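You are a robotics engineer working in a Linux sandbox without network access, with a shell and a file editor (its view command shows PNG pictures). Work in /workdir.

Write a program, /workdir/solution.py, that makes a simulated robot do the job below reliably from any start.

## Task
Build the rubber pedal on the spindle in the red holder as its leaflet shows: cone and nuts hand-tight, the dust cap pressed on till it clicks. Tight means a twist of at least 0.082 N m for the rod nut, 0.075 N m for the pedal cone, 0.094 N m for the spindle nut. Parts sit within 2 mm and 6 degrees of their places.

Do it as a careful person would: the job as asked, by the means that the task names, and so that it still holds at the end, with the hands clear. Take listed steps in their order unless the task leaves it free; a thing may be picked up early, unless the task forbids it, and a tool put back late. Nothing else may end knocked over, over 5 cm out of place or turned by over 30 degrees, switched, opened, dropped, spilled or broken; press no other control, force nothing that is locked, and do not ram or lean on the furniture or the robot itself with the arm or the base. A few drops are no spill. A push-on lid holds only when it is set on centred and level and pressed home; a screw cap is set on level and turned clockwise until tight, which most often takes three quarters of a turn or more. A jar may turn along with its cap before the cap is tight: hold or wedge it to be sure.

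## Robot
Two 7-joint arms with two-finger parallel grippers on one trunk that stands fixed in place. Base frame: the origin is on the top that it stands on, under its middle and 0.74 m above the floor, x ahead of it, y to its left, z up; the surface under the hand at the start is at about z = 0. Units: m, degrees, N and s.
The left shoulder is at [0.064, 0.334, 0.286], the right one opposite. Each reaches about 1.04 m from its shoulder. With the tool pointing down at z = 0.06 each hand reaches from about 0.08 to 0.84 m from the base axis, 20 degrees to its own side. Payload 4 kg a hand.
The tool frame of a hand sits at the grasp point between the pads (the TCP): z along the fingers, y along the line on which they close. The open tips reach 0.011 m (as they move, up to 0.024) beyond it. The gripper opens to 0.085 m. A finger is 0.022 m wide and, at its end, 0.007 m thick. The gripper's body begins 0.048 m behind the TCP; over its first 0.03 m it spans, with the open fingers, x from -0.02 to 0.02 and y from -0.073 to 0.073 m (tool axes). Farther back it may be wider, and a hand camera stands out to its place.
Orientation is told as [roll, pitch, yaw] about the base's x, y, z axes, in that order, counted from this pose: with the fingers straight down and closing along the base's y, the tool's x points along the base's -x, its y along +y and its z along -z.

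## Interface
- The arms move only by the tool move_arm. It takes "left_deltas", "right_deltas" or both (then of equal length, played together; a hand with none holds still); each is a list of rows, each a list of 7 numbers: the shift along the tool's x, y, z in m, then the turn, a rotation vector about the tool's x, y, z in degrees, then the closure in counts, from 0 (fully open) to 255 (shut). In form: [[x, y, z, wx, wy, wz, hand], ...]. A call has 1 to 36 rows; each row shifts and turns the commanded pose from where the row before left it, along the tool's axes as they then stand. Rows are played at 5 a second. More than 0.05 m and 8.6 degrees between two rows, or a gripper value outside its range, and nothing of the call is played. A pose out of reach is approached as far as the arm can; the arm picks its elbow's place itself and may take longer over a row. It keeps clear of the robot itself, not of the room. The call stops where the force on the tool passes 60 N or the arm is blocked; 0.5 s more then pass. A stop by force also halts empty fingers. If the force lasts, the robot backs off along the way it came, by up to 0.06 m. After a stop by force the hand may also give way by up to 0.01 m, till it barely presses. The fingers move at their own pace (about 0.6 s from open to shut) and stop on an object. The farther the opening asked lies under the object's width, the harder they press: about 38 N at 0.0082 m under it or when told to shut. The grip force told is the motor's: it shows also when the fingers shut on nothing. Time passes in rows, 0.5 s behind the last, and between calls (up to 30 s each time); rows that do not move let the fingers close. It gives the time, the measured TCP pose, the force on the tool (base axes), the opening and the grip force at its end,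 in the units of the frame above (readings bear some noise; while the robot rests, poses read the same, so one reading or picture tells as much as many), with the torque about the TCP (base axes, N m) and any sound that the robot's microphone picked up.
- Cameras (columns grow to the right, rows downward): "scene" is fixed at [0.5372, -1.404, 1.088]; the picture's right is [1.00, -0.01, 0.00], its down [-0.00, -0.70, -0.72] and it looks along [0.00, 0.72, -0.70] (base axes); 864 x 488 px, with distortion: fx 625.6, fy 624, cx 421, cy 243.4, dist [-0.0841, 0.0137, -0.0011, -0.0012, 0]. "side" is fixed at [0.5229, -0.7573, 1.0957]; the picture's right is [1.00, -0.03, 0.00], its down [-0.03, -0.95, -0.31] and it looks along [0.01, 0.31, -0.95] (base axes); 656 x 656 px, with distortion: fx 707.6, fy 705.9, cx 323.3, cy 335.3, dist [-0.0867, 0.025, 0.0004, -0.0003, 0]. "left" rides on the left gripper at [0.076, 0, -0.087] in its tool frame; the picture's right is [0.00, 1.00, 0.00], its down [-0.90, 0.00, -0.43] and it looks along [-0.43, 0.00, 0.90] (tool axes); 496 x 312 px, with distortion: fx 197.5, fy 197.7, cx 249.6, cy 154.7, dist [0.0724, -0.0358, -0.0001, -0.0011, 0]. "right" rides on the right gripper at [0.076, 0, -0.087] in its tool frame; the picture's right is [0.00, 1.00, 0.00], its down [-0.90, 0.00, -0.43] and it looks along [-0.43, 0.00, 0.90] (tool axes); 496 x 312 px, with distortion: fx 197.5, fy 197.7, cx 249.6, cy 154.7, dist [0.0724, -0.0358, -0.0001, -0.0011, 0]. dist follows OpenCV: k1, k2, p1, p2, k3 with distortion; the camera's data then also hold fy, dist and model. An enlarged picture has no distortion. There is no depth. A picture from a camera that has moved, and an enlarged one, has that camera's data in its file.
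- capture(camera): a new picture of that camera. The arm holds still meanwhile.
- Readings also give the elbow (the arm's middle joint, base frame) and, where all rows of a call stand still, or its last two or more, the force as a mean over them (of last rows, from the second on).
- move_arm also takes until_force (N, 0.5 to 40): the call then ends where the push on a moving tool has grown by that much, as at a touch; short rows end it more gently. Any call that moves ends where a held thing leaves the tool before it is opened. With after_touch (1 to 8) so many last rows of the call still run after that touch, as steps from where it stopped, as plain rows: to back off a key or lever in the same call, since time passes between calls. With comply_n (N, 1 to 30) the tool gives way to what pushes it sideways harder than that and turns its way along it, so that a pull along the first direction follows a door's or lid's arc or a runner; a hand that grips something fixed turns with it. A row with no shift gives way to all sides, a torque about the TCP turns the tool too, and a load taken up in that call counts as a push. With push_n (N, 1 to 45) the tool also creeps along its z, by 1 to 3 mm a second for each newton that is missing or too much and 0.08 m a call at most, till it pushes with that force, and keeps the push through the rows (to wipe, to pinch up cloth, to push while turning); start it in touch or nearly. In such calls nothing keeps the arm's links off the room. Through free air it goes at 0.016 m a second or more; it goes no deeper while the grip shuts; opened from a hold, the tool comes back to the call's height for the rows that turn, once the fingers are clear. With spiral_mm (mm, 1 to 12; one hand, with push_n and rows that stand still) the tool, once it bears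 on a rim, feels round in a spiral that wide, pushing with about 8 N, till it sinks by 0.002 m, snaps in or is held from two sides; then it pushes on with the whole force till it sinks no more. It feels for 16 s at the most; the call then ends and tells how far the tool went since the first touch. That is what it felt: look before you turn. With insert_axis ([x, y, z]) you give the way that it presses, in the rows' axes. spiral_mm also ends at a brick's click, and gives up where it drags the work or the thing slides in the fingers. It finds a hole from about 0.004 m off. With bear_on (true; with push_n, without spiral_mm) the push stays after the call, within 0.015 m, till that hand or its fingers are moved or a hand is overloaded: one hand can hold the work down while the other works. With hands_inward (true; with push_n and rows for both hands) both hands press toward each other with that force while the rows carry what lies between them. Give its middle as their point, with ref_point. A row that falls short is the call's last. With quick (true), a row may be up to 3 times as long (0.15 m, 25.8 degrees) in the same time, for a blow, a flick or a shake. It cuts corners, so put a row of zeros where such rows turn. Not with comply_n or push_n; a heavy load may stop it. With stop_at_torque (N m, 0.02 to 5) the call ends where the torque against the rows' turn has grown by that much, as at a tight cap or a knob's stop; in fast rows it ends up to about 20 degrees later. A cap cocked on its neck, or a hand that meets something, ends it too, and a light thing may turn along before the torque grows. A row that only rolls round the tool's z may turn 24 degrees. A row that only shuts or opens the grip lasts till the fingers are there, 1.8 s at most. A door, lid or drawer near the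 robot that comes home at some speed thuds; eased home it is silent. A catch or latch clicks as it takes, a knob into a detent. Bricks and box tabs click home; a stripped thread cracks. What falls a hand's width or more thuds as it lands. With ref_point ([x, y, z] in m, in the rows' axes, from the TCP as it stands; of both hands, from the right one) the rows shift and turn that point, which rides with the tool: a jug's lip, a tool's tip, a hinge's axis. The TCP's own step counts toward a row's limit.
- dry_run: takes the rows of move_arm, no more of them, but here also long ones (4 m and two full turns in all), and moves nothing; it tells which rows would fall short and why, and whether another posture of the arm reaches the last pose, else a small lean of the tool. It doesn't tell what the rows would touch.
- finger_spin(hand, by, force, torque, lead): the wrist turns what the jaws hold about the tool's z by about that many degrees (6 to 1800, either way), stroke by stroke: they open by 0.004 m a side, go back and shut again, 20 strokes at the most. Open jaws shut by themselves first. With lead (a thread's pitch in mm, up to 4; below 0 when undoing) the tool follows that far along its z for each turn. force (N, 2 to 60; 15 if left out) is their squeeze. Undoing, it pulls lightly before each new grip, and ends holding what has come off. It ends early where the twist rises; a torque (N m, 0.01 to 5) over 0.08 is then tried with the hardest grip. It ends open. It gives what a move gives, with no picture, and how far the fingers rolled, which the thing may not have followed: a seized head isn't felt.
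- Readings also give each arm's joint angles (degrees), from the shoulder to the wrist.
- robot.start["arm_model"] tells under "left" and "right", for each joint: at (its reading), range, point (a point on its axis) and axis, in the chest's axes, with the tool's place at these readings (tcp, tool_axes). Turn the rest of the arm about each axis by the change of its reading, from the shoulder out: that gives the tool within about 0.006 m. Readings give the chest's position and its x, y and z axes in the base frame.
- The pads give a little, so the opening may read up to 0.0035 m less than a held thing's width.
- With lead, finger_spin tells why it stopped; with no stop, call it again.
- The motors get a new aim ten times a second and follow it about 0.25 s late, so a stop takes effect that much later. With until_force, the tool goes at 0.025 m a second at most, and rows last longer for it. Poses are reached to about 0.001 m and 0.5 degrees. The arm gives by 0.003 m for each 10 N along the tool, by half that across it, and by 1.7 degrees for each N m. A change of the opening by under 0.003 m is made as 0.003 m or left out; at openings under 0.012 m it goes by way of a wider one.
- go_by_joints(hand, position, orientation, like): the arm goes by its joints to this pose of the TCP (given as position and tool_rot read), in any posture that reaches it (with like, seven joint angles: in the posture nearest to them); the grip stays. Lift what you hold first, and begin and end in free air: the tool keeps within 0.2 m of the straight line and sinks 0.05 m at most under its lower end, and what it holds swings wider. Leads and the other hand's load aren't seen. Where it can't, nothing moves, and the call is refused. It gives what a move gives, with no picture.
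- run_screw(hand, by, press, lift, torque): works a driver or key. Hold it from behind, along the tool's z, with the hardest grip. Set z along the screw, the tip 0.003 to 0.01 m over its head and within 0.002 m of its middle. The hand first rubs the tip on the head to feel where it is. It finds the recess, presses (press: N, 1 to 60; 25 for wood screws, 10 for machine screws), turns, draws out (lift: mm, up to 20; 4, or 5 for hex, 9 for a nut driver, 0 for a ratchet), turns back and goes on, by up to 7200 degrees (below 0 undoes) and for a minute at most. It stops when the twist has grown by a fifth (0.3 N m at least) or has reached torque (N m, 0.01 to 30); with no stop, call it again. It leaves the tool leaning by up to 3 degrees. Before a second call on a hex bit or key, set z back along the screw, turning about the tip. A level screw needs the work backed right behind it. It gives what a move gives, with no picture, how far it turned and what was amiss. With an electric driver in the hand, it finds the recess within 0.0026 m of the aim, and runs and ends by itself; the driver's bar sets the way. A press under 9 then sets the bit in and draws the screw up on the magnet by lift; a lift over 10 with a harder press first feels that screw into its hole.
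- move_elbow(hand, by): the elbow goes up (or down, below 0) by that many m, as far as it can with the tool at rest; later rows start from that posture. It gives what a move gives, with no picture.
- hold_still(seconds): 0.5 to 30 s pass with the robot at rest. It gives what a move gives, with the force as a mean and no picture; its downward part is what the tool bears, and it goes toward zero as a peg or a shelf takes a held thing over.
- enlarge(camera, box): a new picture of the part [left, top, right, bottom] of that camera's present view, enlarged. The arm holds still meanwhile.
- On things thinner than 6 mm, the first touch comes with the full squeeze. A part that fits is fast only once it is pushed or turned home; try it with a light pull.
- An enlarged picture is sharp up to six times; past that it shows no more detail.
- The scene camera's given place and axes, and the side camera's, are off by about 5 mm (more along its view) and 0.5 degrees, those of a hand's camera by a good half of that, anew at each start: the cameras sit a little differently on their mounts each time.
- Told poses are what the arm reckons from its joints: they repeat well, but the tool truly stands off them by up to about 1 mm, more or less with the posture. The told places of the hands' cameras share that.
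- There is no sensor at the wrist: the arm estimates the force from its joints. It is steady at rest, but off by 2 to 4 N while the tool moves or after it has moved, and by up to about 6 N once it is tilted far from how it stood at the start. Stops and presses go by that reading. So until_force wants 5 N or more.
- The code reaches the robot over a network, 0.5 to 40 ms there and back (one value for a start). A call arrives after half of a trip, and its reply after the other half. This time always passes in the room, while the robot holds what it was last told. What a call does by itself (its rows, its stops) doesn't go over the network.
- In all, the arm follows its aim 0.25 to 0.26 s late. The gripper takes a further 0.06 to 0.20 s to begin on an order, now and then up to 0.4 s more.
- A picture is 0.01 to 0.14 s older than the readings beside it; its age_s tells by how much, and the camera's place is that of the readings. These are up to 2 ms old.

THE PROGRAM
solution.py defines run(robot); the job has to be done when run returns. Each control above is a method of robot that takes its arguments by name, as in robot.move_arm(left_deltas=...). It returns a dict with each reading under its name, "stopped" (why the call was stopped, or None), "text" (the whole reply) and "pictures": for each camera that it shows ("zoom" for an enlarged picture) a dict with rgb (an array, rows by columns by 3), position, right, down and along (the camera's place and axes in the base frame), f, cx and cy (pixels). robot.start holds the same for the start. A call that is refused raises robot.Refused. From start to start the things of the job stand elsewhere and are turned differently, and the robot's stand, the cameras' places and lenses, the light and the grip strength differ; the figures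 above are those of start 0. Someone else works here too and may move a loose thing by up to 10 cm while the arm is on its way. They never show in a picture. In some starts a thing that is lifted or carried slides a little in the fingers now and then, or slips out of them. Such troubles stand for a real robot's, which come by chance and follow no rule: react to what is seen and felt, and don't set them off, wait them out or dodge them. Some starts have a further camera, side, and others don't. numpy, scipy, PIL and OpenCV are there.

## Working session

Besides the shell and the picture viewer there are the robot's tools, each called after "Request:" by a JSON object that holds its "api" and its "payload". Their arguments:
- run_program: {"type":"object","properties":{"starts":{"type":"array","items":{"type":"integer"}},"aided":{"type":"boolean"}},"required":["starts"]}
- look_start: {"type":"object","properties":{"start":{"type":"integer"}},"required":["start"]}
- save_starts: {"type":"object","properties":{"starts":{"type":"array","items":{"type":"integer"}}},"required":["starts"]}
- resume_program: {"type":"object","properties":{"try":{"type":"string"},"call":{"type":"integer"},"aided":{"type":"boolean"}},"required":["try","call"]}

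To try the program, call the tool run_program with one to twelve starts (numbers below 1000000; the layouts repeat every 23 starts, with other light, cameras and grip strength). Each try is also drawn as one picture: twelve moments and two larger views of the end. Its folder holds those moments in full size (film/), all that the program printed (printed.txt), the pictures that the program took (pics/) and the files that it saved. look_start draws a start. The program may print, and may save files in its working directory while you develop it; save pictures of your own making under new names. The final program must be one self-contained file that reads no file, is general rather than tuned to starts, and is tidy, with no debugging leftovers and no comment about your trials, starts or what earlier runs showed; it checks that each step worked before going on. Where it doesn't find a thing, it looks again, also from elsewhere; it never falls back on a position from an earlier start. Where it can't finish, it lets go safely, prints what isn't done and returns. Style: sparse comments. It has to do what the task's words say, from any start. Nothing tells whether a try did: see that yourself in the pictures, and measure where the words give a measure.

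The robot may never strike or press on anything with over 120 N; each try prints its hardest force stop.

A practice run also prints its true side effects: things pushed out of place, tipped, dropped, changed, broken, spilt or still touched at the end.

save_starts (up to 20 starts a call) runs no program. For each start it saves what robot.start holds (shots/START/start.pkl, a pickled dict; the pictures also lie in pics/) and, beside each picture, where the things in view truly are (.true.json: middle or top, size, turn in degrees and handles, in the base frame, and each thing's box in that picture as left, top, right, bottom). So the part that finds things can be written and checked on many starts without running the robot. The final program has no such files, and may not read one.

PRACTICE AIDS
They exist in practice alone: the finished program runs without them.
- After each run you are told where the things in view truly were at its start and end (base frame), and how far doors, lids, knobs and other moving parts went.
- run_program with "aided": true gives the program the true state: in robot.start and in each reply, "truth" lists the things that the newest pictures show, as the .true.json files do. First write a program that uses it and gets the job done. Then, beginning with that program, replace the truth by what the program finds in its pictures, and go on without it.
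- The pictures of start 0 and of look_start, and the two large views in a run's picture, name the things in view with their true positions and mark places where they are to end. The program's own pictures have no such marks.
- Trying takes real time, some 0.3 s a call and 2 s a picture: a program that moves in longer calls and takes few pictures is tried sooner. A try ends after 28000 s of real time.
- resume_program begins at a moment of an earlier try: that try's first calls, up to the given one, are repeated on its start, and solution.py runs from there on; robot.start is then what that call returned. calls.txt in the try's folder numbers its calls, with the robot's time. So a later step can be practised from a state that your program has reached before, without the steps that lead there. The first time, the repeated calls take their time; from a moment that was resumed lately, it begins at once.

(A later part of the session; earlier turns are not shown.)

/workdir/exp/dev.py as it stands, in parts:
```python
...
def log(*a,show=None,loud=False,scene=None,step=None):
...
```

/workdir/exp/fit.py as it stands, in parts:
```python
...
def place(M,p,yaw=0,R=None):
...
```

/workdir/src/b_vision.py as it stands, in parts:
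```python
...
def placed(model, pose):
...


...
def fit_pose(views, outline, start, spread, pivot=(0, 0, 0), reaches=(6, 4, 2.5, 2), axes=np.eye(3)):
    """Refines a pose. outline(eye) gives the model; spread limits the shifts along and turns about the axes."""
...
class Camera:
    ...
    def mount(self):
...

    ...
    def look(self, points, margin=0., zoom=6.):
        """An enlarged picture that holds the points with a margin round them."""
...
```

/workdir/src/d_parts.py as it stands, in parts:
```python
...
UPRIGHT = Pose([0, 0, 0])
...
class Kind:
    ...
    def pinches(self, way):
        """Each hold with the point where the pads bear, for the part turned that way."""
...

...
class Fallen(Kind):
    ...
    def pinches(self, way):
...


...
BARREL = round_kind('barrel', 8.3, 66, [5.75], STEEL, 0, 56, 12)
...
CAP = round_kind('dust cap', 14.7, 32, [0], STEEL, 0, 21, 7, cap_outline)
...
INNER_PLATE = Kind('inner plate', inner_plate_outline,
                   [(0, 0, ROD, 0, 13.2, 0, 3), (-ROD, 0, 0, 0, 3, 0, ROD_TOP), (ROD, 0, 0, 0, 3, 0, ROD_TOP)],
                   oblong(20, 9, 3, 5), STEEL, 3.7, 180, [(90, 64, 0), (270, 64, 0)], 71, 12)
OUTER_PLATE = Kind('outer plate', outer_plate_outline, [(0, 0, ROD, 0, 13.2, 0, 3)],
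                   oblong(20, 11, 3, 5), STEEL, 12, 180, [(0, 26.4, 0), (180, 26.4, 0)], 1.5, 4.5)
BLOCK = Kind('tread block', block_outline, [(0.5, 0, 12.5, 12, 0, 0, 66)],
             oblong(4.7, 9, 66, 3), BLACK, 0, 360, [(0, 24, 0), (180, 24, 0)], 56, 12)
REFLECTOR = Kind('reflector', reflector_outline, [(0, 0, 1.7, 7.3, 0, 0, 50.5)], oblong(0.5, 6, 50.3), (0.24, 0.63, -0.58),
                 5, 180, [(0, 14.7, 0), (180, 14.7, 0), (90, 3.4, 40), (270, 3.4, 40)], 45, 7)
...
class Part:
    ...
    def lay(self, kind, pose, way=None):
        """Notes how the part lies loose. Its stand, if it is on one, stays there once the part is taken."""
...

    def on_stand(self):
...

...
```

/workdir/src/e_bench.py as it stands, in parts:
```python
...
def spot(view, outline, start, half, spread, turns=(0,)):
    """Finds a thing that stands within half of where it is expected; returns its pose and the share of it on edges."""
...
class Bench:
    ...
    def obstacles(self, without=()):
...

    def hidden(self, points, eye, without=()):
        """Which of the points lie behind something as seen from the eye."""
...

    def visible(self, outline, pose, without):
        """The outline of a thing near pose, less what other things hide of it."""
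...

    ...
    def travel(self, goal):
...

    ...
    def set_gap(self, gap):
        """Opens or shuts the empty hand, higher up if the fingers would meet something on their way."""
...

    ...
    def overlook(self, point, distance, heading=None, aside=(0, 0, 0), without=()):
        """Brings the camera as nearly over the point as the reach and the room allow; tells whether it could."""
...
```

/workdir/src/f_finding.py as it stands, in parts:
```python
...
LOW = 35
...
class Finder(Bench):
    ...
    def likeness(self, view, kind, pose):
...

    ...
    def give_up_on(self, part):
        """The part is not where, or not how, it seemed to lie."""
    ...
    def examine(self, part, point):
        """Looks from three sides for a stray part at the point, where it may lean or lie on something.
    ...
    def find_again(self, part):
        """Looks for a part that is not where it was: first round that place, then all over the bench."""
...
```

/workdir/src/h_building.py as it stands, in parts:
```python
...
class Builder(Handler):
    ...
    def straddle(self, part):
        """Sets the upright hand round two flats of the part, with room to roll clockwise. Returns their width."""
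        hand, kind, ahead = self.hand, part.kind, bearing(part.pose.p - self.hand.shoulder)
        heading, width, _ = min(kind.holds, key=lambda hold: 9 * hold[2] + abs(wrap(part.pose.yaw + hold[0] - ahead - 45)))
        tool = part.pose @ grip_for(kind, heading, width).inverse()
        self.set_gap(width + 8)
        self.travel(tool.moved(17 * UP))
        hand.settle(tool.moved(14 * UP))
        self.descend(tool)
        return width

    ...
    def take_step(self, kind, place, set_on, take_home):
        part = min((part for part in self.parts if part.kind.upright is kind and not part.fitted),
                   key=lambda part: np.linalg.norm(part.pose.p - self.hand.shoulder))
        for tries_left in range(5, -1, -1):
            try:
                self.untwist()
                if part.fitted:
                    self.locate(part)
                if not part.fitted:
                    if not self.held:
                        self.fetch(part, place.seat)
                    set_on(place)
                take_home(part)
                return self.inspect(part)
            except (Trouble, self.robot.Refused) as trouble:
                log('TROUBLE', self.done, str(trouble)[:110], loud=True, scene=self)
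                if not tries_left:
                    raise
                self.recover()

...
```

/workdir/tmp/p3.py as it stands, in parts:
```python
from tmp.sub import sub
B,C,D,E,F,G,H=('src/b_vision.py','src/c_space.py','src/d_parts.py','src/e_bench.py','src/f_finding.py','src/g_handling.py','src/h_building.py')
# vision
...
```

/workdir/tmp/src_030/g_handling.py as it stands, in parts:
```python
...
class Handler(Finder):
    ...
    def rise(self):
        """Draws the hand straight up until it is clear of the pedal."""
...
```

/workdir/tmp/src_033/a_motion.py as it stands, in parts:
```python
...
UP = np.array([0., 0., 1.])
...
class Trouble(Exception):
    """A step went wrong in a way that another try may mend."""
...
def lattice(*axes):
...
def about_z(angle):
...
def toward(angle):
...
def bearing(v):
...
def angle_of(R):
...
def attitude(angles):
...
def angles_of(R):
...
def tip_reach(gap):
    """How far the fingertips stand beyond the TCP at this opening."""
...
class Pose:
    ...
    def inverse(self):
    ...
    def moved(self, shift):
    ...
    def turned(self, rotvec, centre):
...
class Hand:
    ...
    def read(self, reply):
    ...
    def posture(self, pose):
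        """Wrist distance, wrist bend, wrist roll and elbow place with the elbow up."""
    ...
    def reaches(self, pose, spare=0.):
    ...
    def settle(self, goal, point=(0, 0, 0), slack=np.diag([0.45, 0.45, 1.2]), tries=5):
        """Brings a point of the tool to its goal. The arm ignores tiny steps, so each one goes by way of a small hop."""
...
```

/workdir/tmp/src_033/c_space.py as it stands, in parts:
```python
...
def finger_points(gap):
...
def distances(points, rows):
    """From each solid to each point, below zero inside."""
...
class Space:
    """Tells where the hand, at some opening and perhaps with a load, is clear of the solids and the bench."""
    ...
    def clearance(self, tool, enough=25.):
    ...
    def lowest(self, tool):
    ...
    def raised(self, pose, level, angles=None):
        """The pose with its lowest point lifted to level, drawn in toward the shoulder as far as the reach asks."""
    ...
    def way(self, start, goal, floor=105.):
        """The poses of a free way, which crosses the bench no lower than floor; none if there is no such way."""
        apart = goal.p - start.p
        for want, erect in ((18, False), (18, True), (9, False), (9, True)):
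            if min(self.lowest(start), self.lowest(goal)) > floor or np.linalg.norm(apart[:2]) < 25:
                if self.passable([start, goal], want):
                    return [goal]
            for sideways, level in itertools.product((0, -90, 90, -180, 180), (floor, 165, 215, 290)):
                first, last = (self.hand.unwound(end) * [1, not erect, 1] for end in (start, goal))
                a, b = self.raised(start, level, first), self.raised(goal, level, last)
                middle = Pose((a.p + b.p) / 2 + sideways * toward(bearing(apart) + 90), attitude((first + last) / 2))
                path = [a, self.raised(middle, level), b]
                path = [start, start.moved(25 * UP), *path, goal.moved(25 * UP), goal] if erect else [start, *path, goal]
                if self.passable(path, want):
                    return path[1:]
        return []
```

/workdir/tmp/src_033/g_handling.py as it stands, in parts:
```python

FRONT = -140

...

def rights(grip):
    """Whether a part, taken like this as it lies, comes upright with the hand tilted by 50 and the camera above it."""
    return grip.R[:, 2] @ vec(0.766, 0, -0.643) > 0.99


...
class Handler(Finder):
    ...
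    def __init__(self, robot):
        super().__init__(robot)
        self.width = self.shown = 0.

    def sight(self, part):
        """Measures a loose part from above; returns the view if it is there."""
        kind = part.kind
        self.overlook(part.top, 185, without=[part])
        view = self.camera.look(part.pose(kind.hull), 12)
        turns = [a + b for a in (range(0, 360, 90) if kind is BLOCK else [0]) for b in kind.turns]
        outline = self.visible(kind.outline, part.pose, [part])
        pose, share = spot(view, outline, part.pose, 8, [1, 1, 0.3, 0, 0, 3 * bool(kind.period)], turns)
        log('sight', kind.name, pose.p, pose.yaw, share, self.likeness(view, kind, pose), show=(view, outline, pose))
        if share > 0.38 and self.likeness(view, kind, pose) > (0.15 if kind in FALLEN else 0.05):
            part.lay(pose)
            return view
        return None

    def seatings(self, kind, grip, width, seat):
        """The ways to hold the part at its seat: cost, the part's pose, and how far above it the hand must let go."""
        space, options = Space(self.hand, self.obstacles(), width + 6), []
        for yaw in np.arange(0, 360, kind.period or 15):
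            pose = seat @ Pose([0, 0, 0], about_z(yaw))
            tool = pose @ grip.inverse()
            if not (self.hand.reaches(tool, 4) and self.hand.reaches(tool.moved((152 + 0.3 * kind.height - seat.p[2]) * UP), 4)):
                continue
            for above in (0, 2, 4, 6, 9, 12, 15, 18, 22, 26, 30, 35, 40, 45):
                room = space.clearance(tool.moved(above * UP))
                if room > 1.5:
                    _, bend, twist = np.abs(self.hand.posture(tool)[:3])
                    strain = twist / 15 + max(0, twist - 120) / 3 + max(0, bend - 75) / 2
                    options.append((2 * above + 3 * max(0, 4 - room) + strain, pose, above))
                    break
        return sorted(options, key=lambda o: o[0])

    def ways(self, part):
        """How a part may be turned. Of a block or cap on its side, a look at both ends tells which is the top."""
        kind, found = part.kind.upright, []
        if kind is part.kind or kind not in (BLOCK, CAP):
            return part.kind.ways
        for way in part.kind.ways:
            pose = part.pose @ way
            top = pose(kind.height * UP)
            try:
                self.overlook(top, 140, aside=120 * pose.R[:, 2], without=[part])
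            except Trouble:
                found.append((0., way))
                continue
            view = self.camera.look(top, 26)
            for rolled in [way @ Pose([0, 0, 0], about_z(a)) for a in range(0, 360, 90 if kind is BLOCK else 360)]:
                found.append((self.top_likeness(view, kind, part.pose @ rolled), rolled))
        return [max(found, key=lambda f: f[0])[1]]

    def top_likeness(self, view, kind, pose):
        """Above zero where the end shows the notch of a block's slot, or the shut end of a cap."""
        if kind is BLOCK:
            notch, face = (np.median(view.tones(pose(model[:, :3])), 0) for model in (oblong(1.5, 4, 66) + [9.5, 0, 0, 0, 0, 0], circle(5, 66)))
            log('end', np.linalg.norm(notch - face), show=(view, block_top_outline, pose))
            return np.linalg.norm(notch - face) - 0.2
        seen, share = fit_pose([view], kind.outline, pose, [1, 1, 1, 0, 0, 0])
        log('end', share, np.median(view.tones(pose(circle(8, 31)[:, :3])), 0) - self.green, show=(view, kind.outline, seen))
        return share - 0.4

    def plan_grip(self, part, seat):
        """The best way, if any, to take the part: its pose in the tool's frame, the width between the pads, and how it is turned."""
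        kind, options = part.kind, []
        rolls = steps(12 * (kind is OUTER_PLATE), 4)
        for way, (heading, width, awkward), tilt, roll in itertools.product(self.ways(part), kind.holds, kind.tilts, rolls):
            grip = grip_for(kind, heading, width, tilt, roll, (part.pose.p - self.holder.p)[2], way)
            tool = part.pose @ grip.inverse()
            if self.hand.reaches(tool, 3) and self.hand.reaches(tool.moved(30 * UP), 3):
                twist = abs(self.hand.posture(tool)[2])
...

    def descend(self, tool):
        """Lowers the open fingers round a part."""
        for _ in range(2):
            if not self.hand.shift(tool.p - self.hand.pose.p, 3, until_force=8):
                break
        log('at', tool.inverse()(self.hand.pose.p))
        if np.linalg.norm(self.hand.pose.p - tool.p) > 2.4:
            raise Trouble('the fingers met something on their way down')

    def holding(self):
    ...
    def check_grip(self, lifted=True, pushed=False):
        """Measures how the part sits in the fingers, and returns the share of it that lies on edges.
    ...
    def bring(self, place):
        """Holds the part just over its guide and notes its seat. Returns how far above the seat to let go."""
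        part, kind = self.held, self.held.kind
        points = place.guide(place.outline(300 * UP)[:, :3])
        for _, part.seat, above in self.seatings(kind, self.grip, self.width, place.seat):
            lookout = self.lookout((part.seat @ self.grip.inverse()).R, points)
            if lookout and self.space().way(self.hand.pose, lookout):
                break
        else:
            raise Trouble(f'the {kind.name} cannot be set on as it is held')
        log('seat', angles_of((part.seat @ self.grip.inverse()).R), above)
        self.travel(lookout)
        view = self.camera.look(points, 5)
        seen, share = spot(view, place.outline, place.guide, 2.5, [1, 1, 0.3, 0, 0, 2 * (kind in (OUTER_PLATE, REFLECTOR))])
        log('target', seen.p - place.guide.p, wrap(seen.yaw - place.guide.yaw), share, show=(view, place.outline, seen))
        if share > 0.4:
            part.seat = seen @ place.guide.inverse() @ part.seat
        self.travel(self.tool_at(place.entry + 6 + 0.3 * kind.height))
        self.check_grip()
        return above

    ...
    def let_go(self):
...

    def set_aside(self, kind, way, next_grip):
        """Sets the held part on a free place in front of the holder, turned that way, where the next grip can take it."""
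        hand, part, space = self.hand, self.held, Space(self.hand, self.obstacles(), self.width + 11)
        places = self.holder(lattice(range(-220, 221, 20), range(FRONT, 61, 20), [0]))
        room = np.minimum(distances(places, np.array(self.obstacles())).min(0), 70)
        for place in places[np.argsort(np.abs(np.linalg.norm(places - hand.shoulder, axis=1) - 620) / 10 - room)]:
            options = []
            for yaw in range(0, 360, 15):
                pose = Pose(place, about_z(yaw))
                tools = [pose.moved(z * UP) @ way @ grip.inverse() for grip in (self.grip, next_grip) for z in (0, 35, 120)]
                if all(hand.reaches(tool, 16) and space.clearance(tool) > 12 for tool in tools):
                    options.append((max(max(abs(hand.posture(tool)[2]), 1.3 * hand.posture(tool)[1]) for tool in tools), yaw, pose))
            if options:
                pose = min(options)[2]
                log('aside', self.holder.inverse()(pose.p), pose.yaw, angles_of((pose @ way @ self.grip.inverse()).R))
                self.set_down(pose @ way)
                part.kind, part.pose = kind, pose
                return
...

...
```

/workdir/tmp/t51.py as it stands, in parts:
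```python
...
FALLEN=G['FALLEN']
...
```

```bash
cd /workdir && cat src/b_vision.py tmp/st.py tmp/t61.py tmp/sub.py
```

```text
# Cameras and edge models. A model is an array of rows: a point on an edge, then the edge's direction.

def circle(radius, z, centre=(0, 0), n=40):
    a = 2 * np.pi * (np.arange(n) + 0.5) / n
    c, s = np.cos(a), np.sin(a)
    return np.c_[centre[0] + radius * c, centre[1] + radius * s, np.full(n, float(z)), -s, c, np.zeros(n)]


def line(a, b, n=8, margin=0.12):
    a, b = vec(*a), vec(*b)
    return np.c_[a + (b - a) * np.linspace(margin, 1 - margin, n)[:, None], np.tile((b - a) / np.linalg.norm(b - a), (n, 1))]


def polygon(corners, z, spacing=1.5):
    sides = zip(corners, np.roll(corners, -1, 0))
    return np.vstack([line([*a, z], [*b, z], int(np.clip(np.linalg.norm(np.subtract(a, b)) / spacing, 2, 16)))
                      for a, b in sides])


def mirrored(half, z, spacing=1.5):
    return polygon(half + [(x, -y) for x, y in half[::-1]], z, spacing)


def hexagon(flats, z, centre=(0, 0)):
    return polygon([centre + flats / 3 ** 0.5 * toward(a)[:2] for a in range(30, 390, 60)], z, 1.1)


def oblong(x, y, z, spacing=1.5):
    return polygon([(-x, -y), (x, -y), (x, y), (-x, y)], z, spacing)


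def flanks(eye, radius, low, high, centre=(0, 0), n=10):
    """The two outlines of an upright cylinder as seen from eye."""
    away = eye[:2] - centre
    spread = np.degrees(np.arccos(min(1., radius / (np.linalg.norm(away) + 1e-9))))
    if spread < 65:
        return np.zeros((0, 6))
    feet = [centre + radius * toward(bearing(away) + s * spread)[:2] for s in (-1, 1)]
    return np.vstack([line([*f, low], [*f, high], n) for f in feet])


def placed(model, pose):
    return np.c_[pose(model[:, :3]), model[:, 3:] @ pose.R.T]


def sample(image, uv):
    flat = np.asarray(uv, np.float32).reshape(-1, uv.shape[-2], 2)
    out = cv2.remap(image, flat[..., 0], flat[..., 1], cv2.INTER_LINEAR, borderMode=cv2.BORDER_REPLICATE)
    return out.reshape(uv.shape[:-1] + image.shape[2:])


def tone(rgb):
    """The logarithms of the brightness, and of red and of blue over green."""
    r, g, b = np.moveaxis(np.log(rgb + 4.), -1, 0)
    return np.stack([(r + g + b) / 3, r - g, b - g], -1)


def edge_field(image, floor):
    """Edge directions as doubled angles, with a length near 1 wherever the contrast is well over floor."""
    gx, gy = (cv2.Sobel(image, cv2.CV_32F, *d, scale=1 / 8) for d in ((1, 0), (0, 1)))
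    xx, yy, xy = (cv2.transform(product, np.ones((1, 3))) for product in (gx * gx, gy * gy, gx * gy))
    return np.dstack([xx - yy, 2 * xy]) / (xx + yy + floor ** 2)[..., None]


def summits(scores, apart, least):
    """The rows and columns of the peaks, the highest first."""
    peaks = (scores == cv2.dilate(scores, np.ones((apart, apart)))) & (scores >= least)
    return sorted(zip(*np.nonzero(peaks)), key=lambda i: -scores[i])


class View:
    """An undistorted picture with its camera's pose (x right, y down, z along)."""

    def __init__(self, picture, correction):
        self.rgb, self.f, self.centre = picture['rgb'], picture['f'], vec(picture['cx'], picture['cy'])
        self.image = cv2.GaussianBlur(self.rgb.astype(np.float32), (0, 0), 0.8)
        self.size = vec(*self.rgb.shape[1::-1])
        u, _, vt = np.linalg.svd(np.c_[picture['right'], picture['down'], picture['along']])
        self.told = Pose(1000 * vec(*picture['position']), u @ vt)
        self.camera, self.fields = self.told @ correction, {}

    def project(self, points):
        d = (points - self.camera.p) @ self.camera.R
        return d[..., :2] / np.maximum(d[..., 2:], 1.) * self.f + self.centre

    def on_level(self, uv, z):
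        x = (np.asarray(uv, float) - self.centre) / self.f
        ray = np.concatenate([x, np.ones_like(x[..., :1])], -1) @ self.camera.R.T
        return self.camera.p + ray * (z - self.camera.p[2]) / np.minimum(ray[..., 2:], -1e-3)

    def inside(self, uv, border=3):
        return np.all((uv > border) & (uv < self.size - 1 - border), -1)

    def tones(self, points):
        return tone(sample(self.image, self.project(points)))

    def trace(self, model):
        uv = self.project(model[..., :3])
        along = self.project(model[..., :3] + 0.1 * model[..., 3:]) - uv
        return uv, along / (np.linalg.norm(along, axis=-1, keepdims=True) + 1e-9)

    def edges(self, model, reach):
        """The picture's edge next to each model point, the normals, and weights by contrast."""
        uv, along = self.trace(model)
        normal = along[:, ::-1] * [1, -1]
        k = np.arange(-reach - 1.5, reach + 1.6, 0.5)
        across = uv[:, None] + normal[:, None] * k[:, None]
        profile = sum(sample(self.image, across + s * along[:, None]) for s in (-1.5, 0, 1.5)) / 3
        slope, k = np.linalg.norm(profile[:, 4:] - profile[:, :-4], axis=2) / 2, k[2:-2]
        peak = (slope[:, 1:-1] >= slope[:, 2:]) & (slope[:, 1:-1] > slope[:, :-2])
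        merit = peak * np.sqrt(slope[:, 1:-1]) * np.exp(-0.75 * (k[1:-1] / reach) ** 2)
        i, j = np.arange(len(uv)), merit.argmax(1) + 1
        a, b, c = slope[i, j - 1], slope[i, j], slope[i, j + 1]
        offset = k[j] + 0.5 * np.clip(0.5 * (a - c) / np.minimum(a - 2 * b + c, -1e-6), -1, 1)
        weight = peak.any(1) * np.clip((b - 2) / 5, 0, 1) * self.inside(uv)
        return uv + normal * offset[:, None], normal, weight

    def agreement(self, models, blur=1.):
        """How well each of a stack of models lies on edges of the picture, 1 at best."""
        if blur not in self.fields:
            self.fields[blur] = edge_field(cv2.GaussianBlur(self.image, (0, 0), blur), 3. / (1 + blur / 2))
        uv, along = self.trace(models)
        doubled = np.stack([along[..., 1] ** 2 - along[..., 0] ** 2, -2 * along[..., 0] * along[..., 1]], -1)
        return ((sample(self.fields[blur], uv) * doubled).sum(-1) * self.inside(uv)).mean(-1)

    def top_down(self, frame, half, pixel):
        """The picture redrawn on the frame's level: the image, its mask and the place of each pixel."""
        x, y = np.meshgrid(*(steps(h, pixel) for h in half))
        places = frame(np.dstack([x, y, 0 * x]))
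        uv = self.project(places)
        shrink = pixel * self.f / np.linalg.norm(self.camera.p - frame.p)
        image = cv2.GaussianBlur(self.image, (0, 0), shrink / 2) if shrink > 1.3 else self.image
        return sample(image, uv), self.inside(uv, 1), places

    def matches(self, model, frame, half, pixel, yaws, count=1):
        """The poses near the frame at which the top of the model lies best on edges, each with its score."""
        top = model[model[:, 2] == model[0, 2]]
        n = int(np.ceil(np.linalg.norm(top[:, :2], axis=1).max() / pixel))
        image, mask, places = self.top_down(frame @ Pose(top[0, 2] * UP), np.add(half, n * pixel), pixel)
        field = np.float32(edge_field(cv2.GaussianBlur(image, (0, 0), 0.6), 2.5) * mask[..., None])
        scores = []
        for yaw in yaws:
            m = placed(top, Pose([0, 0, 0], about_z(yaw)))
            stencil = np.zeros((2 * n + 1, 2 * n + 1, 2), np.float32)
            cell = np.round(m[:, :2] / pixel).astype(int) + n
            np.add.at(stencil, (cell[:, 1], cell[:, 0]), np.c_[m[:, 4] ** 2 - m[:, 3] ** 2, -2 * m[:, 3] * m[:, 4]])
            scores.append(cv2.matchTemplate(field, stencil, cv2.TM_CCORR) / len(m))
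        best, turns = np.max(scores, 0), np.argmax(scores, 0)
        return [(Pose(places[i + n, j + n] - top[0, 2] * frame.R[:, 2], frame.R @ about_z(yaws[turns[i, j]])), float(best[i, j]))
                for i, j in summits(best, n, min(0.15, best.max()))[:count]]


def fit_edges(views, models_at, spread, reaches=(6, 4, 2.5, 2)):
    """Finds the x, zero to start with and of the given spread, that lays models_at(x) on the views' edges.

    Returns x and the share of model points that lie on an edge.
    """
    spread = np.asarray(spread, float)
    x = np.zeros(len(spread))

    def misses(at, found):
        return np.concatenate([((v.project(m[:, :3]) - f[0]) * f[1]).sum(1) for v, m, f in zip(views, models_at(at), found)])

    for reach in reaches:
        found = [v.edges(m, reach) for v, m in zip(views, models_at(x))]
        contrast = np.concatenate([f[2] for f in found])
        r = misses(x, found)
        J = np.stack([(misses(x + 1e-3 * d, found) - r) / 1e-3 for d in np.eye(len(x))], 1)
        dx = np.zeros(len(x))
        for i in range(8):
            scale = max(reach * 0.7 ** i, 0.35 * reach)
            w = 0.3 * contrast / (1 + ((r + J @ dx) / scale) ** 2) ** 2
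            dx = -np.linalg.solve(J.T @ (J * w[:, None]) + np.diag(spread ** -2.), J.T @ (w * r) + x / spread ** 2)
        x = x + dx
    return x, float(np.mean((contrast > 0.25) & (np.abs(misses(x, found)) < 1.2)))


def fit_pose(views, outline, start, spread, pivot=(0, 0, 0), reaches=(6, 4, 2.5, 2), axes=np.eye(3)):
    """Refines a pose. outline(eye) gives the model; spread limits the shifts along and turns about the axes."""
    models = [outline(start.inverse()(v.camera.p)) for v in views]
    centre = start(pivot)

    def pose_at(x):
        return start.turned(axes @ x[3:], centre).moved(axes @ x[:3])

    x, share = fit_edges(views, lambda at: [placed(m, pose_at(at)) for m in models], np.maximum(spread, 1e-3), reaches)
    return pose_at(x), share


class Camera:
    """The camera on a hand."""

    def __init__(self, hand):
        self.hand, self.lens = hand, hand.robot.start['pictures'][hand.side]
        self.correction = Pose([0, 0, 0])
        self.told = hand.pose.inverse() @ View(self.lens, self.correction).told

    @property
    def mount(self):
        return self.told @ self.correction

    def pixel(self, tool, points):
        d = (tool @ self.mount).inverse()(points)
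        x = d[..., :2] / np.maximum(d[..., 2:], 1.)
        r2 = np.minimum((x * x).sum(-1, keepdims=True), 2.)
        k = self.lens['dist']
        return x * (1 + k[0] * r2 + k[1] * r2 ** 2) * self.lens['f'] + [self.lens['cx'], self.lens['cy']]

    def look(self, points, margin=0., zoom=6.):
        """An enlarged picture that holds the points with a margin round them."""
        points = np.atleast_2d(points)
        size = vec(*self.lens['rgb'].shape[1::-1])
        uv = self.pixel(self.hand.pose, points)
        extra = margin * self.lens['f'] / np.linalg.norm(self.hand.pose(self.mount.p) - points.mean(0))
        half = size / 2 * np.clip(((np.ptp(uv, axis=0) + 2 * extra) / size).max(), 1 / zoom, 1)
        middle = np.clip((uv.min(0) + uv.max(0)) / 2, half, size - half)
        return View(self.enlarged(middle, half), self.correction)

    def enlarged(self, middle, half):
        return self.hand.robot.enlarge(camera=self.hand.side, box=np.r_[middle - half, middle + half].tolist())['pictures']['zoom']

    def panorama(self, f=620.):
        """All that the camera sees ahead of the fingers, pieced together from six enlarged pictures."""
        size, centre = vec(*self.lens['rgb'].shape[1::-1]), f * vec(1.04, 0.73)
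        canvas = np.zeros((int(0.8 * f), int(2.08 * f), 3), np.uint8)
        for middle in itertools.product((0.21, 0.79, 0.5), (0.41, 0.16)):
            tile = self.enlarged(size * middle, size * 0.16)
            scale = f / tile['f']
            shift = centre - scale * vec(tile['cx'], tile['cy'])
            cv2.warpAffine(tile['rgb'], np.c_[scale * np.eye(2), shift], canvas.shape[1::-1], canvas, borderMode=cv2.BORDER_TRANSPARENT)
        return View({**tile, 'rgb': canvas, 'f': f, 'cx': centre[0], 'cy': centre[1]}, self.correction)

    def tool_for(self, eye, angles):
        R = attitude(angles)
        return Pose(eye - R @ self.mount.p, R)
# offline job from a saved state
from tmp.sv import *
import os,types
os.makedirs('/tmp/scratch',exist_ok=True); _c=os.getcwd(); os.chdir('/tmp/scratch'); exec(open('/workdir/exp/dev.py').read(),G); os.chdir(_c)
G['log']=lambda *a,**k:print(*[round(x,2) if isinstance(x,float) else x for x in a])
def job_at(path):
    s=pickle.load(open('/workdir/runs/'+path,'rb')); r=types.SimpleNamespace(start=s['start'])
    j=G['restore'](Builder,r,path); j.hand.pose=Pose(j.hand.aim,attitude(j.hand.angles)); return j
from tmp.st import *
import sys
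CASES={1:(ROD_NUT,[-37.6,-35.1,12]),4:(WASHER,[-166.7,-139.5,11.3]),7:(OUTER_PLATE,[51.8,110,6.4]),13:(CONE,[66.3,36.6,9]),16:(RACE,[-241.9,-175.1,20.6]),17:(RACE,None),9:(BLOCK,None),12:(OUTER_PLATE,[-44.8,-127.8,8])}
def case(s):
    run=f'033_start{s}'; j=job_at(run+'/state_end.pkl'); V=[v for v in views(G,run) if v.f==620]
    first=[v for v in V if v.label=='pano']; later=[v for v in V if v.label!='pano']
    last=later[-1].label; pairs=[]
    for a in first:
        m=[b for b in later if b.label==last and np.linalg.norm(a.camera.p-b.camera.p)<8]
        if m: pairs.append((a,m[0]))
    kind,t=CASES[s]
    s0=job_at(run+'/state_0.pkl')
    c=[p for p,q in zip(j.parts,s0.parts) if p.kind.upright is kind and not p.fitted]
    part=max(c,key=lambda p:np.linalg.norm(p.pose.p-s0.parts[j.parts.index(p)].pose.p)); part.lost=True
    return j,pairs,t,s0
if __name__=='__main__':
  for s in CASES:
    j,pairs,t,s0=case(s); print(s,len(pairs),[round(np.linalg.norm(a.camera.p-b.camera.p),1) for a,b in pairs])
def sub(f,a,b,n=1):
    f='/workdir/'+f; s=open(f).read(); assert s.count(a)==n,(f,a,s.count(a)); open(f,'w').write(s.replace(a,b))
```

```bash
cd /workdir && cat > tmp/p4.py <<'EOF'
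from tmp.sub import sub
import re
f='src/g_handling.py'; s=open('/workdir/'+f).read()
def between(a,b,new):
    global s
    i=s.index(a); j=s.index(b,i) if b else len(s); s=s[:i]+new+s[j:]
between('FRONT = -140','def rights(','''FRONT, RELAY = -140, 200


def grip_for(kind, at, heading, width, tilt=0., roll=0., room=np.inf):
    """The part's pose in the tool's frame, pinched at that point, with that much room under the part.

    Of a tilted pad only the lower corner reaches it.
    """
    s, c, depth = np.sin(np.radians(abs(tilt))), np.cos(np.radians(tilt)), min(kind.depth, at[2] + room - 0.4)
    if depth < 22 * s:
        x, back = np.sign(tilt) * (depth / (2 * s) - 11), depth / (2 * c)
    else:
        x, back = 0., (depth - 11 * s) / c
    R = attitude([heading, tilt, roll])
    return Pose(at - R @ [x, 0, tip_reach(width) - back], R).inverse()


''')
between('        self.width = self.shown = 0.','    def seatings(','''        self.width = self.shown = 0.
        self.taken, self.ready, self.tried = None, False, []

    def sight(self, part):
        """Measures a loose part from above; returns the view if it is there."""
        kind = part.kind
        if part.stray and kind.plan[0, 2] < LOW:
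            return self.examine(part, part.pose(kind.plan[0, 2] * UP))
        if not self.overlook(part.top, 185, without=[part]):
            return None
        view = self.camera.look(part.pose(kind.hull), 12)
        turns = [a + b for a in (range(0, 360, 90) if kind is BLOCK else [0]) for b in kind.turns]
        outline = self.visible(kind.outline, part.pose, [part])
        pose, share = spot(view, outline, part.pose, 8, [1, 1, 0.3, 0, 0, 3 * bool(kind.period)], turns)
        log('sight', kind.name, pose.p, pose.yaw, share, self.likeness(view, kind, pose), show=(view, outline, pose))
        if share > 0.38 and self.likeness(view, kind, pose) > 0.05:
            part.lay(kind, pose)
            return view
        return None

''')
between('    def ways(','    def top_likeness(','''    def ways(self, part):
        """How a part may be turned. Of a block or cap on its side, a look at both ends tells which is the top."""
        kind, found = part.kind.upright, []
        if part.way or part.kind not in FALLEN or kind not in (BLOCK, CAP):
            return [part.way] if part.way else part.kind.ways
        for way in part.kind.ways:
            pose = part.pose @ way
            top = pose(kind.height * UP)
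            if not self.overlook(top, 140, aside=120 * pose.R[:, 2], without=[part]):
                found.append((0., way))
                continue
            view = self.camera.look(top, 26)
            for rolled in [way @ Pose([0, 0, 0], about_z(a)) for a in range(0, 360, 90 if kind is BLOCK else 360)]:
                found.append((self.top_likeness(view, kind, part.pose @ rolled), rolled))
        return [max(found, key=lambda f: f[0])[1]]

''')
between('    def plan_grip(','    def descend(','''    def surroundings(self, part):
        """The level on which a loose part or its stand rests, and the other solids that rise above that."""
        floor = self.holder.p[2] if part.on_stand() else part.pose(part.kind.hull)[:, 2].min()
        rows = np.array(self.obstacles([part]))
        return floor, rows[rows[:, 2] + rows[:, 14] > floor + 1.5]

    def hover(self, part, grip, width):
        """The tool's pose with the fingertips just over the part."""
        tool = part.pose @ grip.inverse()
        return tool.moved((part.pose(part.kind.hull)[:, 2].max() + 10 - tool(finger_points(width))[:, 2].min()) * UP)

    def grips(self, part, floor):
        """The grips in reach, the easiest first: cost, grip, width, way, and a key if the part may be set on like that."""
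        kind, options = part.kind, []
        for way, tilt, roll in itertools.product(self.ways(part), kind.tilts, steps(12 * (kind is OUTER_PLATE), 4)):
            for at, heading, width, awkward in kind.pinches(way):
                grip = grip_for(kind, at, heading, width, tilt, roll, part.pose.p[2] - floor)
                tool = part.pose @ grip.inverse()
                if abs(tool.R[2, 1]) > 0.26 or not (self.hand.reaches(tool, 3) and self.hand.reaches(tool.moved(30 * UP), 3)):
                    continue
                twist, erect = abs(self.hand.posture(tool)[2]), kind is kind.upright or rights(grip @ way)
                cost = abs(tilt) / 2 + 8 * abs(roll) + twist / 20 + max(0, twist - 130) / 3 + awkward + 50 * (not erect)
                cost += 40 * sum(np.linalg.norm(old.p - tool.p) < 15 and angle_of(old.R.T @ tool.R) < 20 for old in self.tried)
                direct = kind is kind.upright or (erect and not awkward and kind.upright in (BARREL, REFLECTOR))
                key = (way, heading % (kind.period or 1), tilt, roll) if direct and part.pose.lean < 5 else None
                options.append((cost + RELAY * (not key), grip, width, way, key))
        return sorted(options, key=lambda o: o[0])

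    def plan_grip(self, part, seat):
        """The best grip, if there is any: the part's pose in the tool's frame, width, way, and whether it can be set on so."""
        kind, (floor, rows) = part.kind, self.surroundings(part)
        best, spaces, seated = (np.inf,), {}, {None: 0}
        for cost, grip, width, way, key in self.grips(part, floor):
            if cost >= best[0]:
                break
            if key not in seated:
                seated[key] = min((o[0] for o in self.seatings(kind.upright, grip @ way, width, seat)), default=RELAY)
            cost += seated[key]
            if cost >= best[0]:
                continue
            if width not in spaces:
                spaces[width] = Space(self.hand, rows, width + 11), Space(self.hand, self.obstacles(), width + 11)
            (space, whole), tool, hover = spaces[width], part.pose @ grip.inverse(), self.hover(part, grip, width)
            room = min(space.clearance(tool), 2 * space.clearance(hover) - 4)
            if room > 1 and space.lowest(tool) > floor - 1.5:
                cost += 4 * max(0, 9 - room) + 15 * self.hidden(part.pose(kind.face[::3]), hover(self.camera.mount.p), [part]).mean()
                if cost < best[0] and whole.way(self.hand.pose, hover):
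                    best = cost, grip, width, way, bool(key) and seated[key] < RELAY
        if best[1:]: log('grip', kind.name, type(kind).__name__, best[0], angles_of((part.pose @ best[1].inverse()).R), best[2], 'ready', best[4], 'slant', 180 - (best[1] @ best[3]).lean)
        return best[1:]

    def fetch(self, part, seat):
        """Takes a loose part up, wherever it has got to. One that lies badly is first set down in a better way."""
        if self.held and not self.ready:
            self.put_back()
        for _ in range(10):
            if self.held:
                return
            if part.lost:
                self.find_again(part)
            above = self.sight(part)
            if not above:
                self.give_up_on(part)
                continue
            plan = self.plan_grip(part, seat)
            if not plan:
                self.drag_clear(part)
                continue
            grip, width, way, self.ready = plan
            self.pick(part, grip, width, way, above)
            if not self.ready:
                self.relay()
        raise Trouble(f'the {part.kind.name} could not be taken up')

    def drag_clear(self, part):
        """Drags a low part that the fingers cannot get round toward more room, with the shut fingertips on its face."""
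        hand, kind, rows, options = self.hand, part.kind, self.surroundings(part)[1], []
        space, hull, face = Space(hand, rows, 0), part.pose(kind.hull), part.pose(kind.face[0, 2] * UP)
        ahead, tight = bearing(face - hand.shoulder), min(distances(hull, rows).min(), 3)
        for shift in [far * toward(a) for far in (25, 50) for a in range(0, 360, 20)]:
            rooms = [distances(hull + s * shift, rows).min() for s in (0.1, 0.3, 0.5, 0.75, 1)]
            if kind.height < LOW and min(rooms) > tight - 0.3 and self.holder.inverse()(face + shift)[1] > FRONT - 60:
                cost = max(0, np.linalg.norm(face + shift - hand.shoulder) - 650) / 4 - min(rooms[-1], 50)
                options += [(cost + abs(tilt - 30) / 4 + abs(side) / 30, shift, attitude([ahead + side, tilt, 0]))
                            for side in steps(150, 15) for tilt in (0, 15, 30, 45)]
        for _, shift, R in sorted(options, key=lambda o: o[0]):
            tip = finger_points(0) @ R.T
            tool = Pose(face - tip[tip[:, 2] < tip[:, 2].min() + 0.5].mean(0), R)
            poses = [tool.moved(by) for by in (0 * UP, 15 * UP, shift / 2, shift)]
            if all(hand.reaches(pose, 3) and space.clearance(pose) > 2 for pose in poses):
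                if Space(hand, self.obstacles(), 0).way(hand.pose, poses[1]):
                    break
        else:
            self.give_up_on(part)
            raise Trouble(f'the {kind.name} cannot be reached')
        log('drag', self.holder.R.T @ shift, angles_of(R))
        self.set_gap(0)
        self.travel(poses[1])
        hand.shift(-22 * UP, 1, until_force=6)
        log('drag touch', hand.pose.p - tool.p, hand.force)
        hand.shift(shift - 1.5 * UP, 2, until_force=15)
        log('dragged', hand.pose.p - tool.p - shift, hand.force)
        part.pose, part.stray = part.pose.moved((hand.pose.p - tool.p) * [1, 1, 0]), True
        self.rise()

    def confirm(self, part, way, above):
        """Measures the part under the fingers again, together with the view from above."""
        kind, turning = part.kind, 2 * bool(part.kind.period)
        view = self.camera.look(part.pose(kind.hull), 5)
        outline = self.visible(lambda eye: placed(kind.upright.outline(way.inverse()(eye)), way), part.pose, [part])
        near, share = spot(view, outline, part.pose, 2 + (kind in FALLEN), [1, 1, 0.3, 0, 0, turning])
        log('hover', near.p - part.pose.p, share, show=(view, outline, near))
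        if share < (0.15 if kind in FALLEN else 0.3):
            part.stray = True
            raise Trouble(f'the {kind.name} has been moved')
        start = Pose((near.p + part.pose.p) / 2, near.R)
        part.pose, share = fit_pose([above, view], outline, start, [1, 1, 1, 0, 0, turning])
        log('both', part.pose.p, part.pose.yaw, share)

    def pick(self, part, grip, width, way, above):
        hand, kind, thin = self.hand, part.kind, part.kind.height < 6 and part.pose.lean < 5 and not part.on_stand()
        self.tried.append(part.pose @ grip.inverse())
        self.set_gap(width + 11)
        self.travel(self.hover(part, grip, width))
        if self.ready:
            self.confirm(part, way, above)
        tool, part.stray = part.pose @ grip.inverse(), True
        hand.settle(self.hover(part, grip, width), tries=3)
        self.descend(tool)
        if thin and hand.shift(-5 * UP, 0.5, until_force=6):
            log('touch', tool.inverse()(hand.pose.p), hand.force, self.space().lowest(hand.pose))
            part.pose = part.pose.moved((hand.pose.p - tool.p) * UP)
        before, self.width = hand.pose, width
        hand.grip(max(width - 10, 0))
        log('gap', hand.gap, hand.squeeze, hand.force)
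        if not self.holding():
            self.give_up_on(part)
            raise Trouble(f'the {kind.name} was not gripped')
        self.taken, part.kind, part.pose = (kind, part.pose, way), kind.upright, part.pose @ way
        self.held, self.grip = part, before.inverse() @ part.pose
        across = self.grip(part.kind.hull)[:, 1]
        self.grip.p[1] -= (across.min() + across.max()) / 2
        if self.ready:
            self.check_grip(lifted=False)
        hand.shift((35 if kind is REFLECTOR else 14) * UP, 3)
        if self.ready:
            self.check_grip()

''')
s=s.replace('''        else:
            raise Trouble(f'the {kind.name} cannot be set on as it is held')''','''        else:
            self.ready = False
            raise Trouble(f'the {kind.name} cannot be set on as it is held')''')
between('    def set_aside(',None,'''    def relay(self):
        """Sets the held part down in the next better way: upright if the grip allows that, else on its side."""
        (kind, _, way), upright = self.taken, self.held.kind
        if upright is not REFLECTOR and (kind is upright or rights(self.grip)):
            return self.set_aside(upright, UPRIGHT, self.grip)
        if kind not in FALLEN:
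            kind = next(other for other in FALLEN if other.upright is upright)
            way = min((kind.ways[0] @ Pose([0, 0, 0], about_z(a)) for a in range(360)), key=lambda w: (w @ self.grip.inverse()).R[2, 2])
        at, _, width, _ = kind.pinches(way)[0]
        return self.set_aside(kind, way, grip_for(kind, at, bearing(way.R[:, 2]), width, kind.tilts[0], room=0) @ way)

    def set_aside(self, kind, way, next_grip):
        """Sets the held part on a free place in front of the holder, turned that way, where the next grip can take it."""
        hand, space = self.hand, Space(self.hand, self.obstacles(), self.width + 11)
        places = self.holder(lattice(range(-220, 221, 20), range(FRONT, 61, 20), [kind.rest * (kind is INNER_PLATE)]))
        room = np.minimum(distances(places, space.rows).min(0), 70)
        for i in np.argsort(np.abs(np.linalg.norm(places - hand.shoulder, axis=1) - 620) / 10 - room):
            options = []
            for yaw in range(0, 360, 15) if room[i] > kind.radius + 8 else []:
                pose = Pose(places[i], about_z(yaw))
                tools = [pose.moved(z * UP) @ way @ grip.inverse() for grip in (self.grip, next_grip) for z in (0, 35, 120)]
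                if all(hand.reaches(tool, 16) and space.clearance(tool) > 8 for tool in tools):
                    options.append((max(max(abs(hand.posture(tool)[2]), 1.3 * hand.posture(tool)[1]) for tool in tools), pose, tools[1]))
            for _, pose, tool in sorted(options, key=lambda o: o[0])[:2]:
                if self.space().way(hand.pose, tool):
                    log('aside', type(kind).__name__, self.holder.inverse()(pose.p), pose.yaw, angles_of(tool.R))
                    return self.set_down(kind, pose, way)
        raise Trouble(f'there is no room to set the {kind.name} down')

    def put_back(self):
        self.set_down(*self.taken)

    def set_down(self, kind, pose, way):
        part, tool = self.held, pose @ way @ self.grip.inverse()
        self.travel(tool.moved(35 * UP))
        self.hand.settle(tool.moved(20 * UP))
        self.hand.shift(-23 * UP, 1.5, until_force=6)
        self.let_go()
        part.lay(kind, pose, way)
''')
open('/workdir/'+f,'w').write(s)
sub('src/h_building.py','grip_for(kind, heading, width).inverse()','grip_for(kind, kind.pinch * UP, heading, width).inverse()')
sub('src/h_building.py','''                    if not self.held:
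                        self.fetch(part, place.seat)
''','''                    self.fetch(part, place.seat)
''')
sub('src/c_space.py','''        for want, erect in ((18, False), (18, True), (9, False), (9, True)):''','''        for want, erect, back in ((18, False, 0), (18, True, 0), (9, False, 0), (9, True, 0), (9, True, 45)):''')
sub('src/c_space.py','''                a, b = self.raised(start, level, first), self.raised(goal, level, last)
''','''                out, into = (end.moved(-back * end.R[:, 2] if back else 25 * UP * erect) for end in (start, goal))
                a, b = self.raised(out if back else start, level, first), self.raised(into if back else goal, level, last)
''')
sub('src/c_space.py','''path = [start, start.moved(25 * UP), *path, goal.moved(25 * UP), goal] if erect''','''path = [start, out, *path, into, goal] if erect''')
EOF
./py tmp/p4.py; cat tmp/t33.py tmp/t51.py tmp/sv.py; grep -n "holder'\]\[1\]" src/*.py
```

```text
# plan all grips of a layout offline, from the state after the survey
from tmp.st import *
import sys
from multiprocessing import Pool
def plan_all(path):
    j=job_at(path); out=[path]; L=[]
    G['log']=lambda *a,**k:L.append(a)
    def tr(T):
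        if not j.space().way(j.hand.pose,T): raise Trouble(f'no way {j.hand.pose.p.round()} {j.hand.unwound(j.hand.pose).round()} -> {T.p.round()} {j.hand.unwound(T).round()}')
        j.hand.pose=T
    j.travel=tr
    for i,(kind,place,*_) in enumerate(j.steps()):
        pl=place(); part=min((p for p in j.parts if p.kind is kind and not p.fitted),key=lambda p:np.linalg.norm(p.pose.p-j.hand.shoulder))
        t=time.time(); j.held=None; j.hand.gap=85; j.hand.pose=Pose(j.holder.p+[-70,0,260],attitude([0,0,0]))
        try:
            j.overlook(part.top,185,without=[part])
            g,w,_=j.plan_grip(part,pl.seat); a=L[-1]; _,pose,above=j.seatings(kind,g,w,pl.seat)[0]; part.seat=pose
            j.hand.gap=w+11; tr((part.pose@g.inverse()).moved((kind.height-kind.pinch+kind.depth+10)*UP))
            j.held,j.grip,j.width,j.hand.gap=part,g,w,w; j.hand.pose=(part.pose@g.inverse()).moved((35 if kind is REFLECTOR else 14)*UP)
            tr(j.lookout((pose@g.inverse()).R,pl.guide(pl.outline(300*UP)[:,:3]))); tr(j.tool_at(pl.entry+6+0.3*kind.height))
            if a[3][1]>41 or a[6]<2.5 or abs(a[3][2])>1 or a[2]>75 or time.time()-t>8: out.append(f'{kind.name}@{part.pose.p[:2].round()} c{a[2]:.0f} {a[3].round()} w{w:.0f} room {a[6]:.1f} above {above} seat {angles_of((pose@g.inverse()).R).round()} {time.time()-t:.0f}s')
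        except Trouble as e: out.append(f'!!! {e} {part.pose.p.round()} {part.pose.yaw:.0f}'); pose=pl.seat
        part.pose,part.fitted=pose,True
    return out
if __name__=='__main__':
  with Pool(2) as P:
    for o in P.map(plan_all,[f[5:] for a in sys.argv[1:] for f in sorted(glob.glob(a))],1): print(*o,sep='\n    ')
# offline: plans for random lying poses
from tmp.st import *
import sys,random
from multiprocessing import Pool
FALLEN=G['FALLEN']
STEP={0:[3],1:[16],2:[4,5],3:[13],4:[6,7],5:[6,7]}
def WAY(j,a,b):
    if not j.space().way(a,b): raise Trouble(f'no way {a.p.round()} {j.hand.unwound(a).round()} -> {b.p.round()} {j.hand.unwound(b).round()}')
def one(arg):
    fi,seed=arg; rng=random.Random(seed*7+fi); L=[]
    G['log']=lambda *a,**k:L.append(a)
    s=rng.choice([12,13,16,17,18,19,6]); st=rng.choice(STEP[fi]); j=job_at(f'030_start{s}/state_{st}.pkl'); sh=FALLEN[fi]
    kind,place,*_=j.steps()[st]; pl=place()
    part=min((p for p in j.parts if p.kind is kind and not p.fitted),key=lambda p:np.linalg.norm(p.pose.p-j.hand.shoulder))
    home=part.pose.p; part.lost=True; rows=np.array(j.obstacles())
    for _ in range(500):
        u=rng.random(); p=(home*u+(1-u)*(j.holder.p-[90,0,0]))*[1,1,0]+[rng.gauss(0,35),rng.gauss(0,35),j.holder.p[2]]; pose=Pose(p,about_z(rng.uniform(0,360)))
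        if distances(pose(sh.hull),rows).min()>1: break
    part.kind=sh; part.lay(pose); free=distances(pose(sh.hull),rows).min()
    def tr(T): j.hand.pose=T
    j.travel=tr; j.hand.gap=85
    try: j.overlook(part.top,185,without=[part])
    except Trouble as e: return f'!!! {e} {p}'
    j.ways=lambda part:part.kind.ways[:1] if kind in (BLOCK,CAP) else part.kind.ways
    t=time.time(); out=f'{kind.name}{sh.height:.0f} st{st} r{np.linalg.norm((p-j.hand.shoulder)[:2]):.0f} yaw{wrap(pose.yaw-bearing(p-j.hand.shoulder)):.0f} free{free:.0f} '
    try:
        g,w,way=j.plan_grip(part,pl.seat); a=L[-1]; out+=f'c{a[2]:.0f} {a[3].round()} room {a[6]:.1f} slant {a[8]:.0f} '
        tool=pose@g.inverse(); j.hand.gap=w+11; WAY(j,j.hand.pose,tool.moved(25*UP))
        part.kind=kind; j.held,j.grip,j.width=part,g@way,w; j.hand.gap=w; tool=tool.moved(14*UP)
        def sd(q):
            T=(q@j.grip.inverse()).moved(35*UP); WAY(j,tool,T); L.append(T)
        j.set_down=sd
        if not rights(g@way):
            j.set_aside(sh,way,grip_for(sh,0,w,-40,room=0,way=sh.ways[0])@sh.ways[0]); out+=f'RELAY {L[-2][1:]} '; T=L[-1]; j.held=None; j.hand.pose=T; j.overlook(part.top,185,without=[part])
            j.ways=lambda part:[way] if kind in (BLOCK,CAP) else part.kind.ways
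            g,w,way=j.plan_grip(part,pl.seat); out+=f'then {rights(g@way)}'; j.hand.gap=w+11; WAY(j,j.hand.pose,(part.pose@g.inverse()).moved(25*UP))
        elif kind is BLOCK:
            j.set_aside(BLOCK,UPRIGHT,j.grip); out+=f'stand {L[-2][1:]}'
        else:
            _,part.seat,above=j.seatings(kind,j.grip,w,pl.seat)[0]; R=(part.seat@j.grip.inverse()).R; out+=f'seat {angles_of(R).round()} above {above} '
            lo=j.lookout(R,pl.guide(pl.outline(300*UP)[:,:3])); out+=f'eye {(lo(j.camera.mount.p)-pl.guide(pl.outline(300*UP)[:,:3]).mean(0)).round()}'
            WAY(j,tool,lo); WAY(j,lo,j.tool_at(pl.entry+6+0.3*kind.height))
    except Trouble as e: out='!!! '+out+str(e)
    return out+f' {time.time()-t:.0f}s'
if __name__=='__main__':
    n=int(sys.argv[2])
    with Pool(os.cpu_count()) as P: R=P.map(one,[(fi,s) for fi in eval(sys.argv[1]) for s in range(n)],1)
    print(*(R if len(sys.argv)<4 else [r for r in R if r[0]=='!']),sep='\n'); print(sum(r[0]=='!' for r in R),'of',len(R))
from exp.off import *
import json,time,glob
G={'log':lambda *a,**k:None}; exec(source(*[f.split('/')[-1][:-3] for f in sorted(glob.glob('/workdir/src/*.py'))]),G); globals().update(G)
TRUE={'dust seal':SEAL,'pedal ball race':RACE,'inner plate':INNER_PLATE,'pedal barrel':BARREL,'tread block':BLOCK,'pedal reflector':REFLECTOR,'outer plate':OUTER_PLATE,'race cup':CUP,'brass washer':WASHER,'rod nut':ROD_NUT,'pedal cone':CONE,'spindle nut':SPINDLE_NUT}
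STARTS=[1,2,3,4,5,6,8,11,15,18]
def data(s,run='022'):
    V=[v for v in views(G,f'{run}_start{s}') if v.label=='pano']; H=Pose(*extra(f'{run}_start{s}')['holder'])
    T=[Part(TRUE[t['name']],Pose([1000*t['centre'][0],1000*t['centre'][1],TRUE[t['name']].rest],about_z(t['yaw']))) for t in json.load(open(f'shots/{s%23}/pics/000_scene.true.json'))['things']]
    return V,H,T
src/f_finding.py:178:            if pose(kind.hull)[:, 2].min() > self.holder.p[2] - 3 and self.vacant(kind, pose, [p for p in self.parts if p not in others], [self.scenery['holder'][1]]):
```

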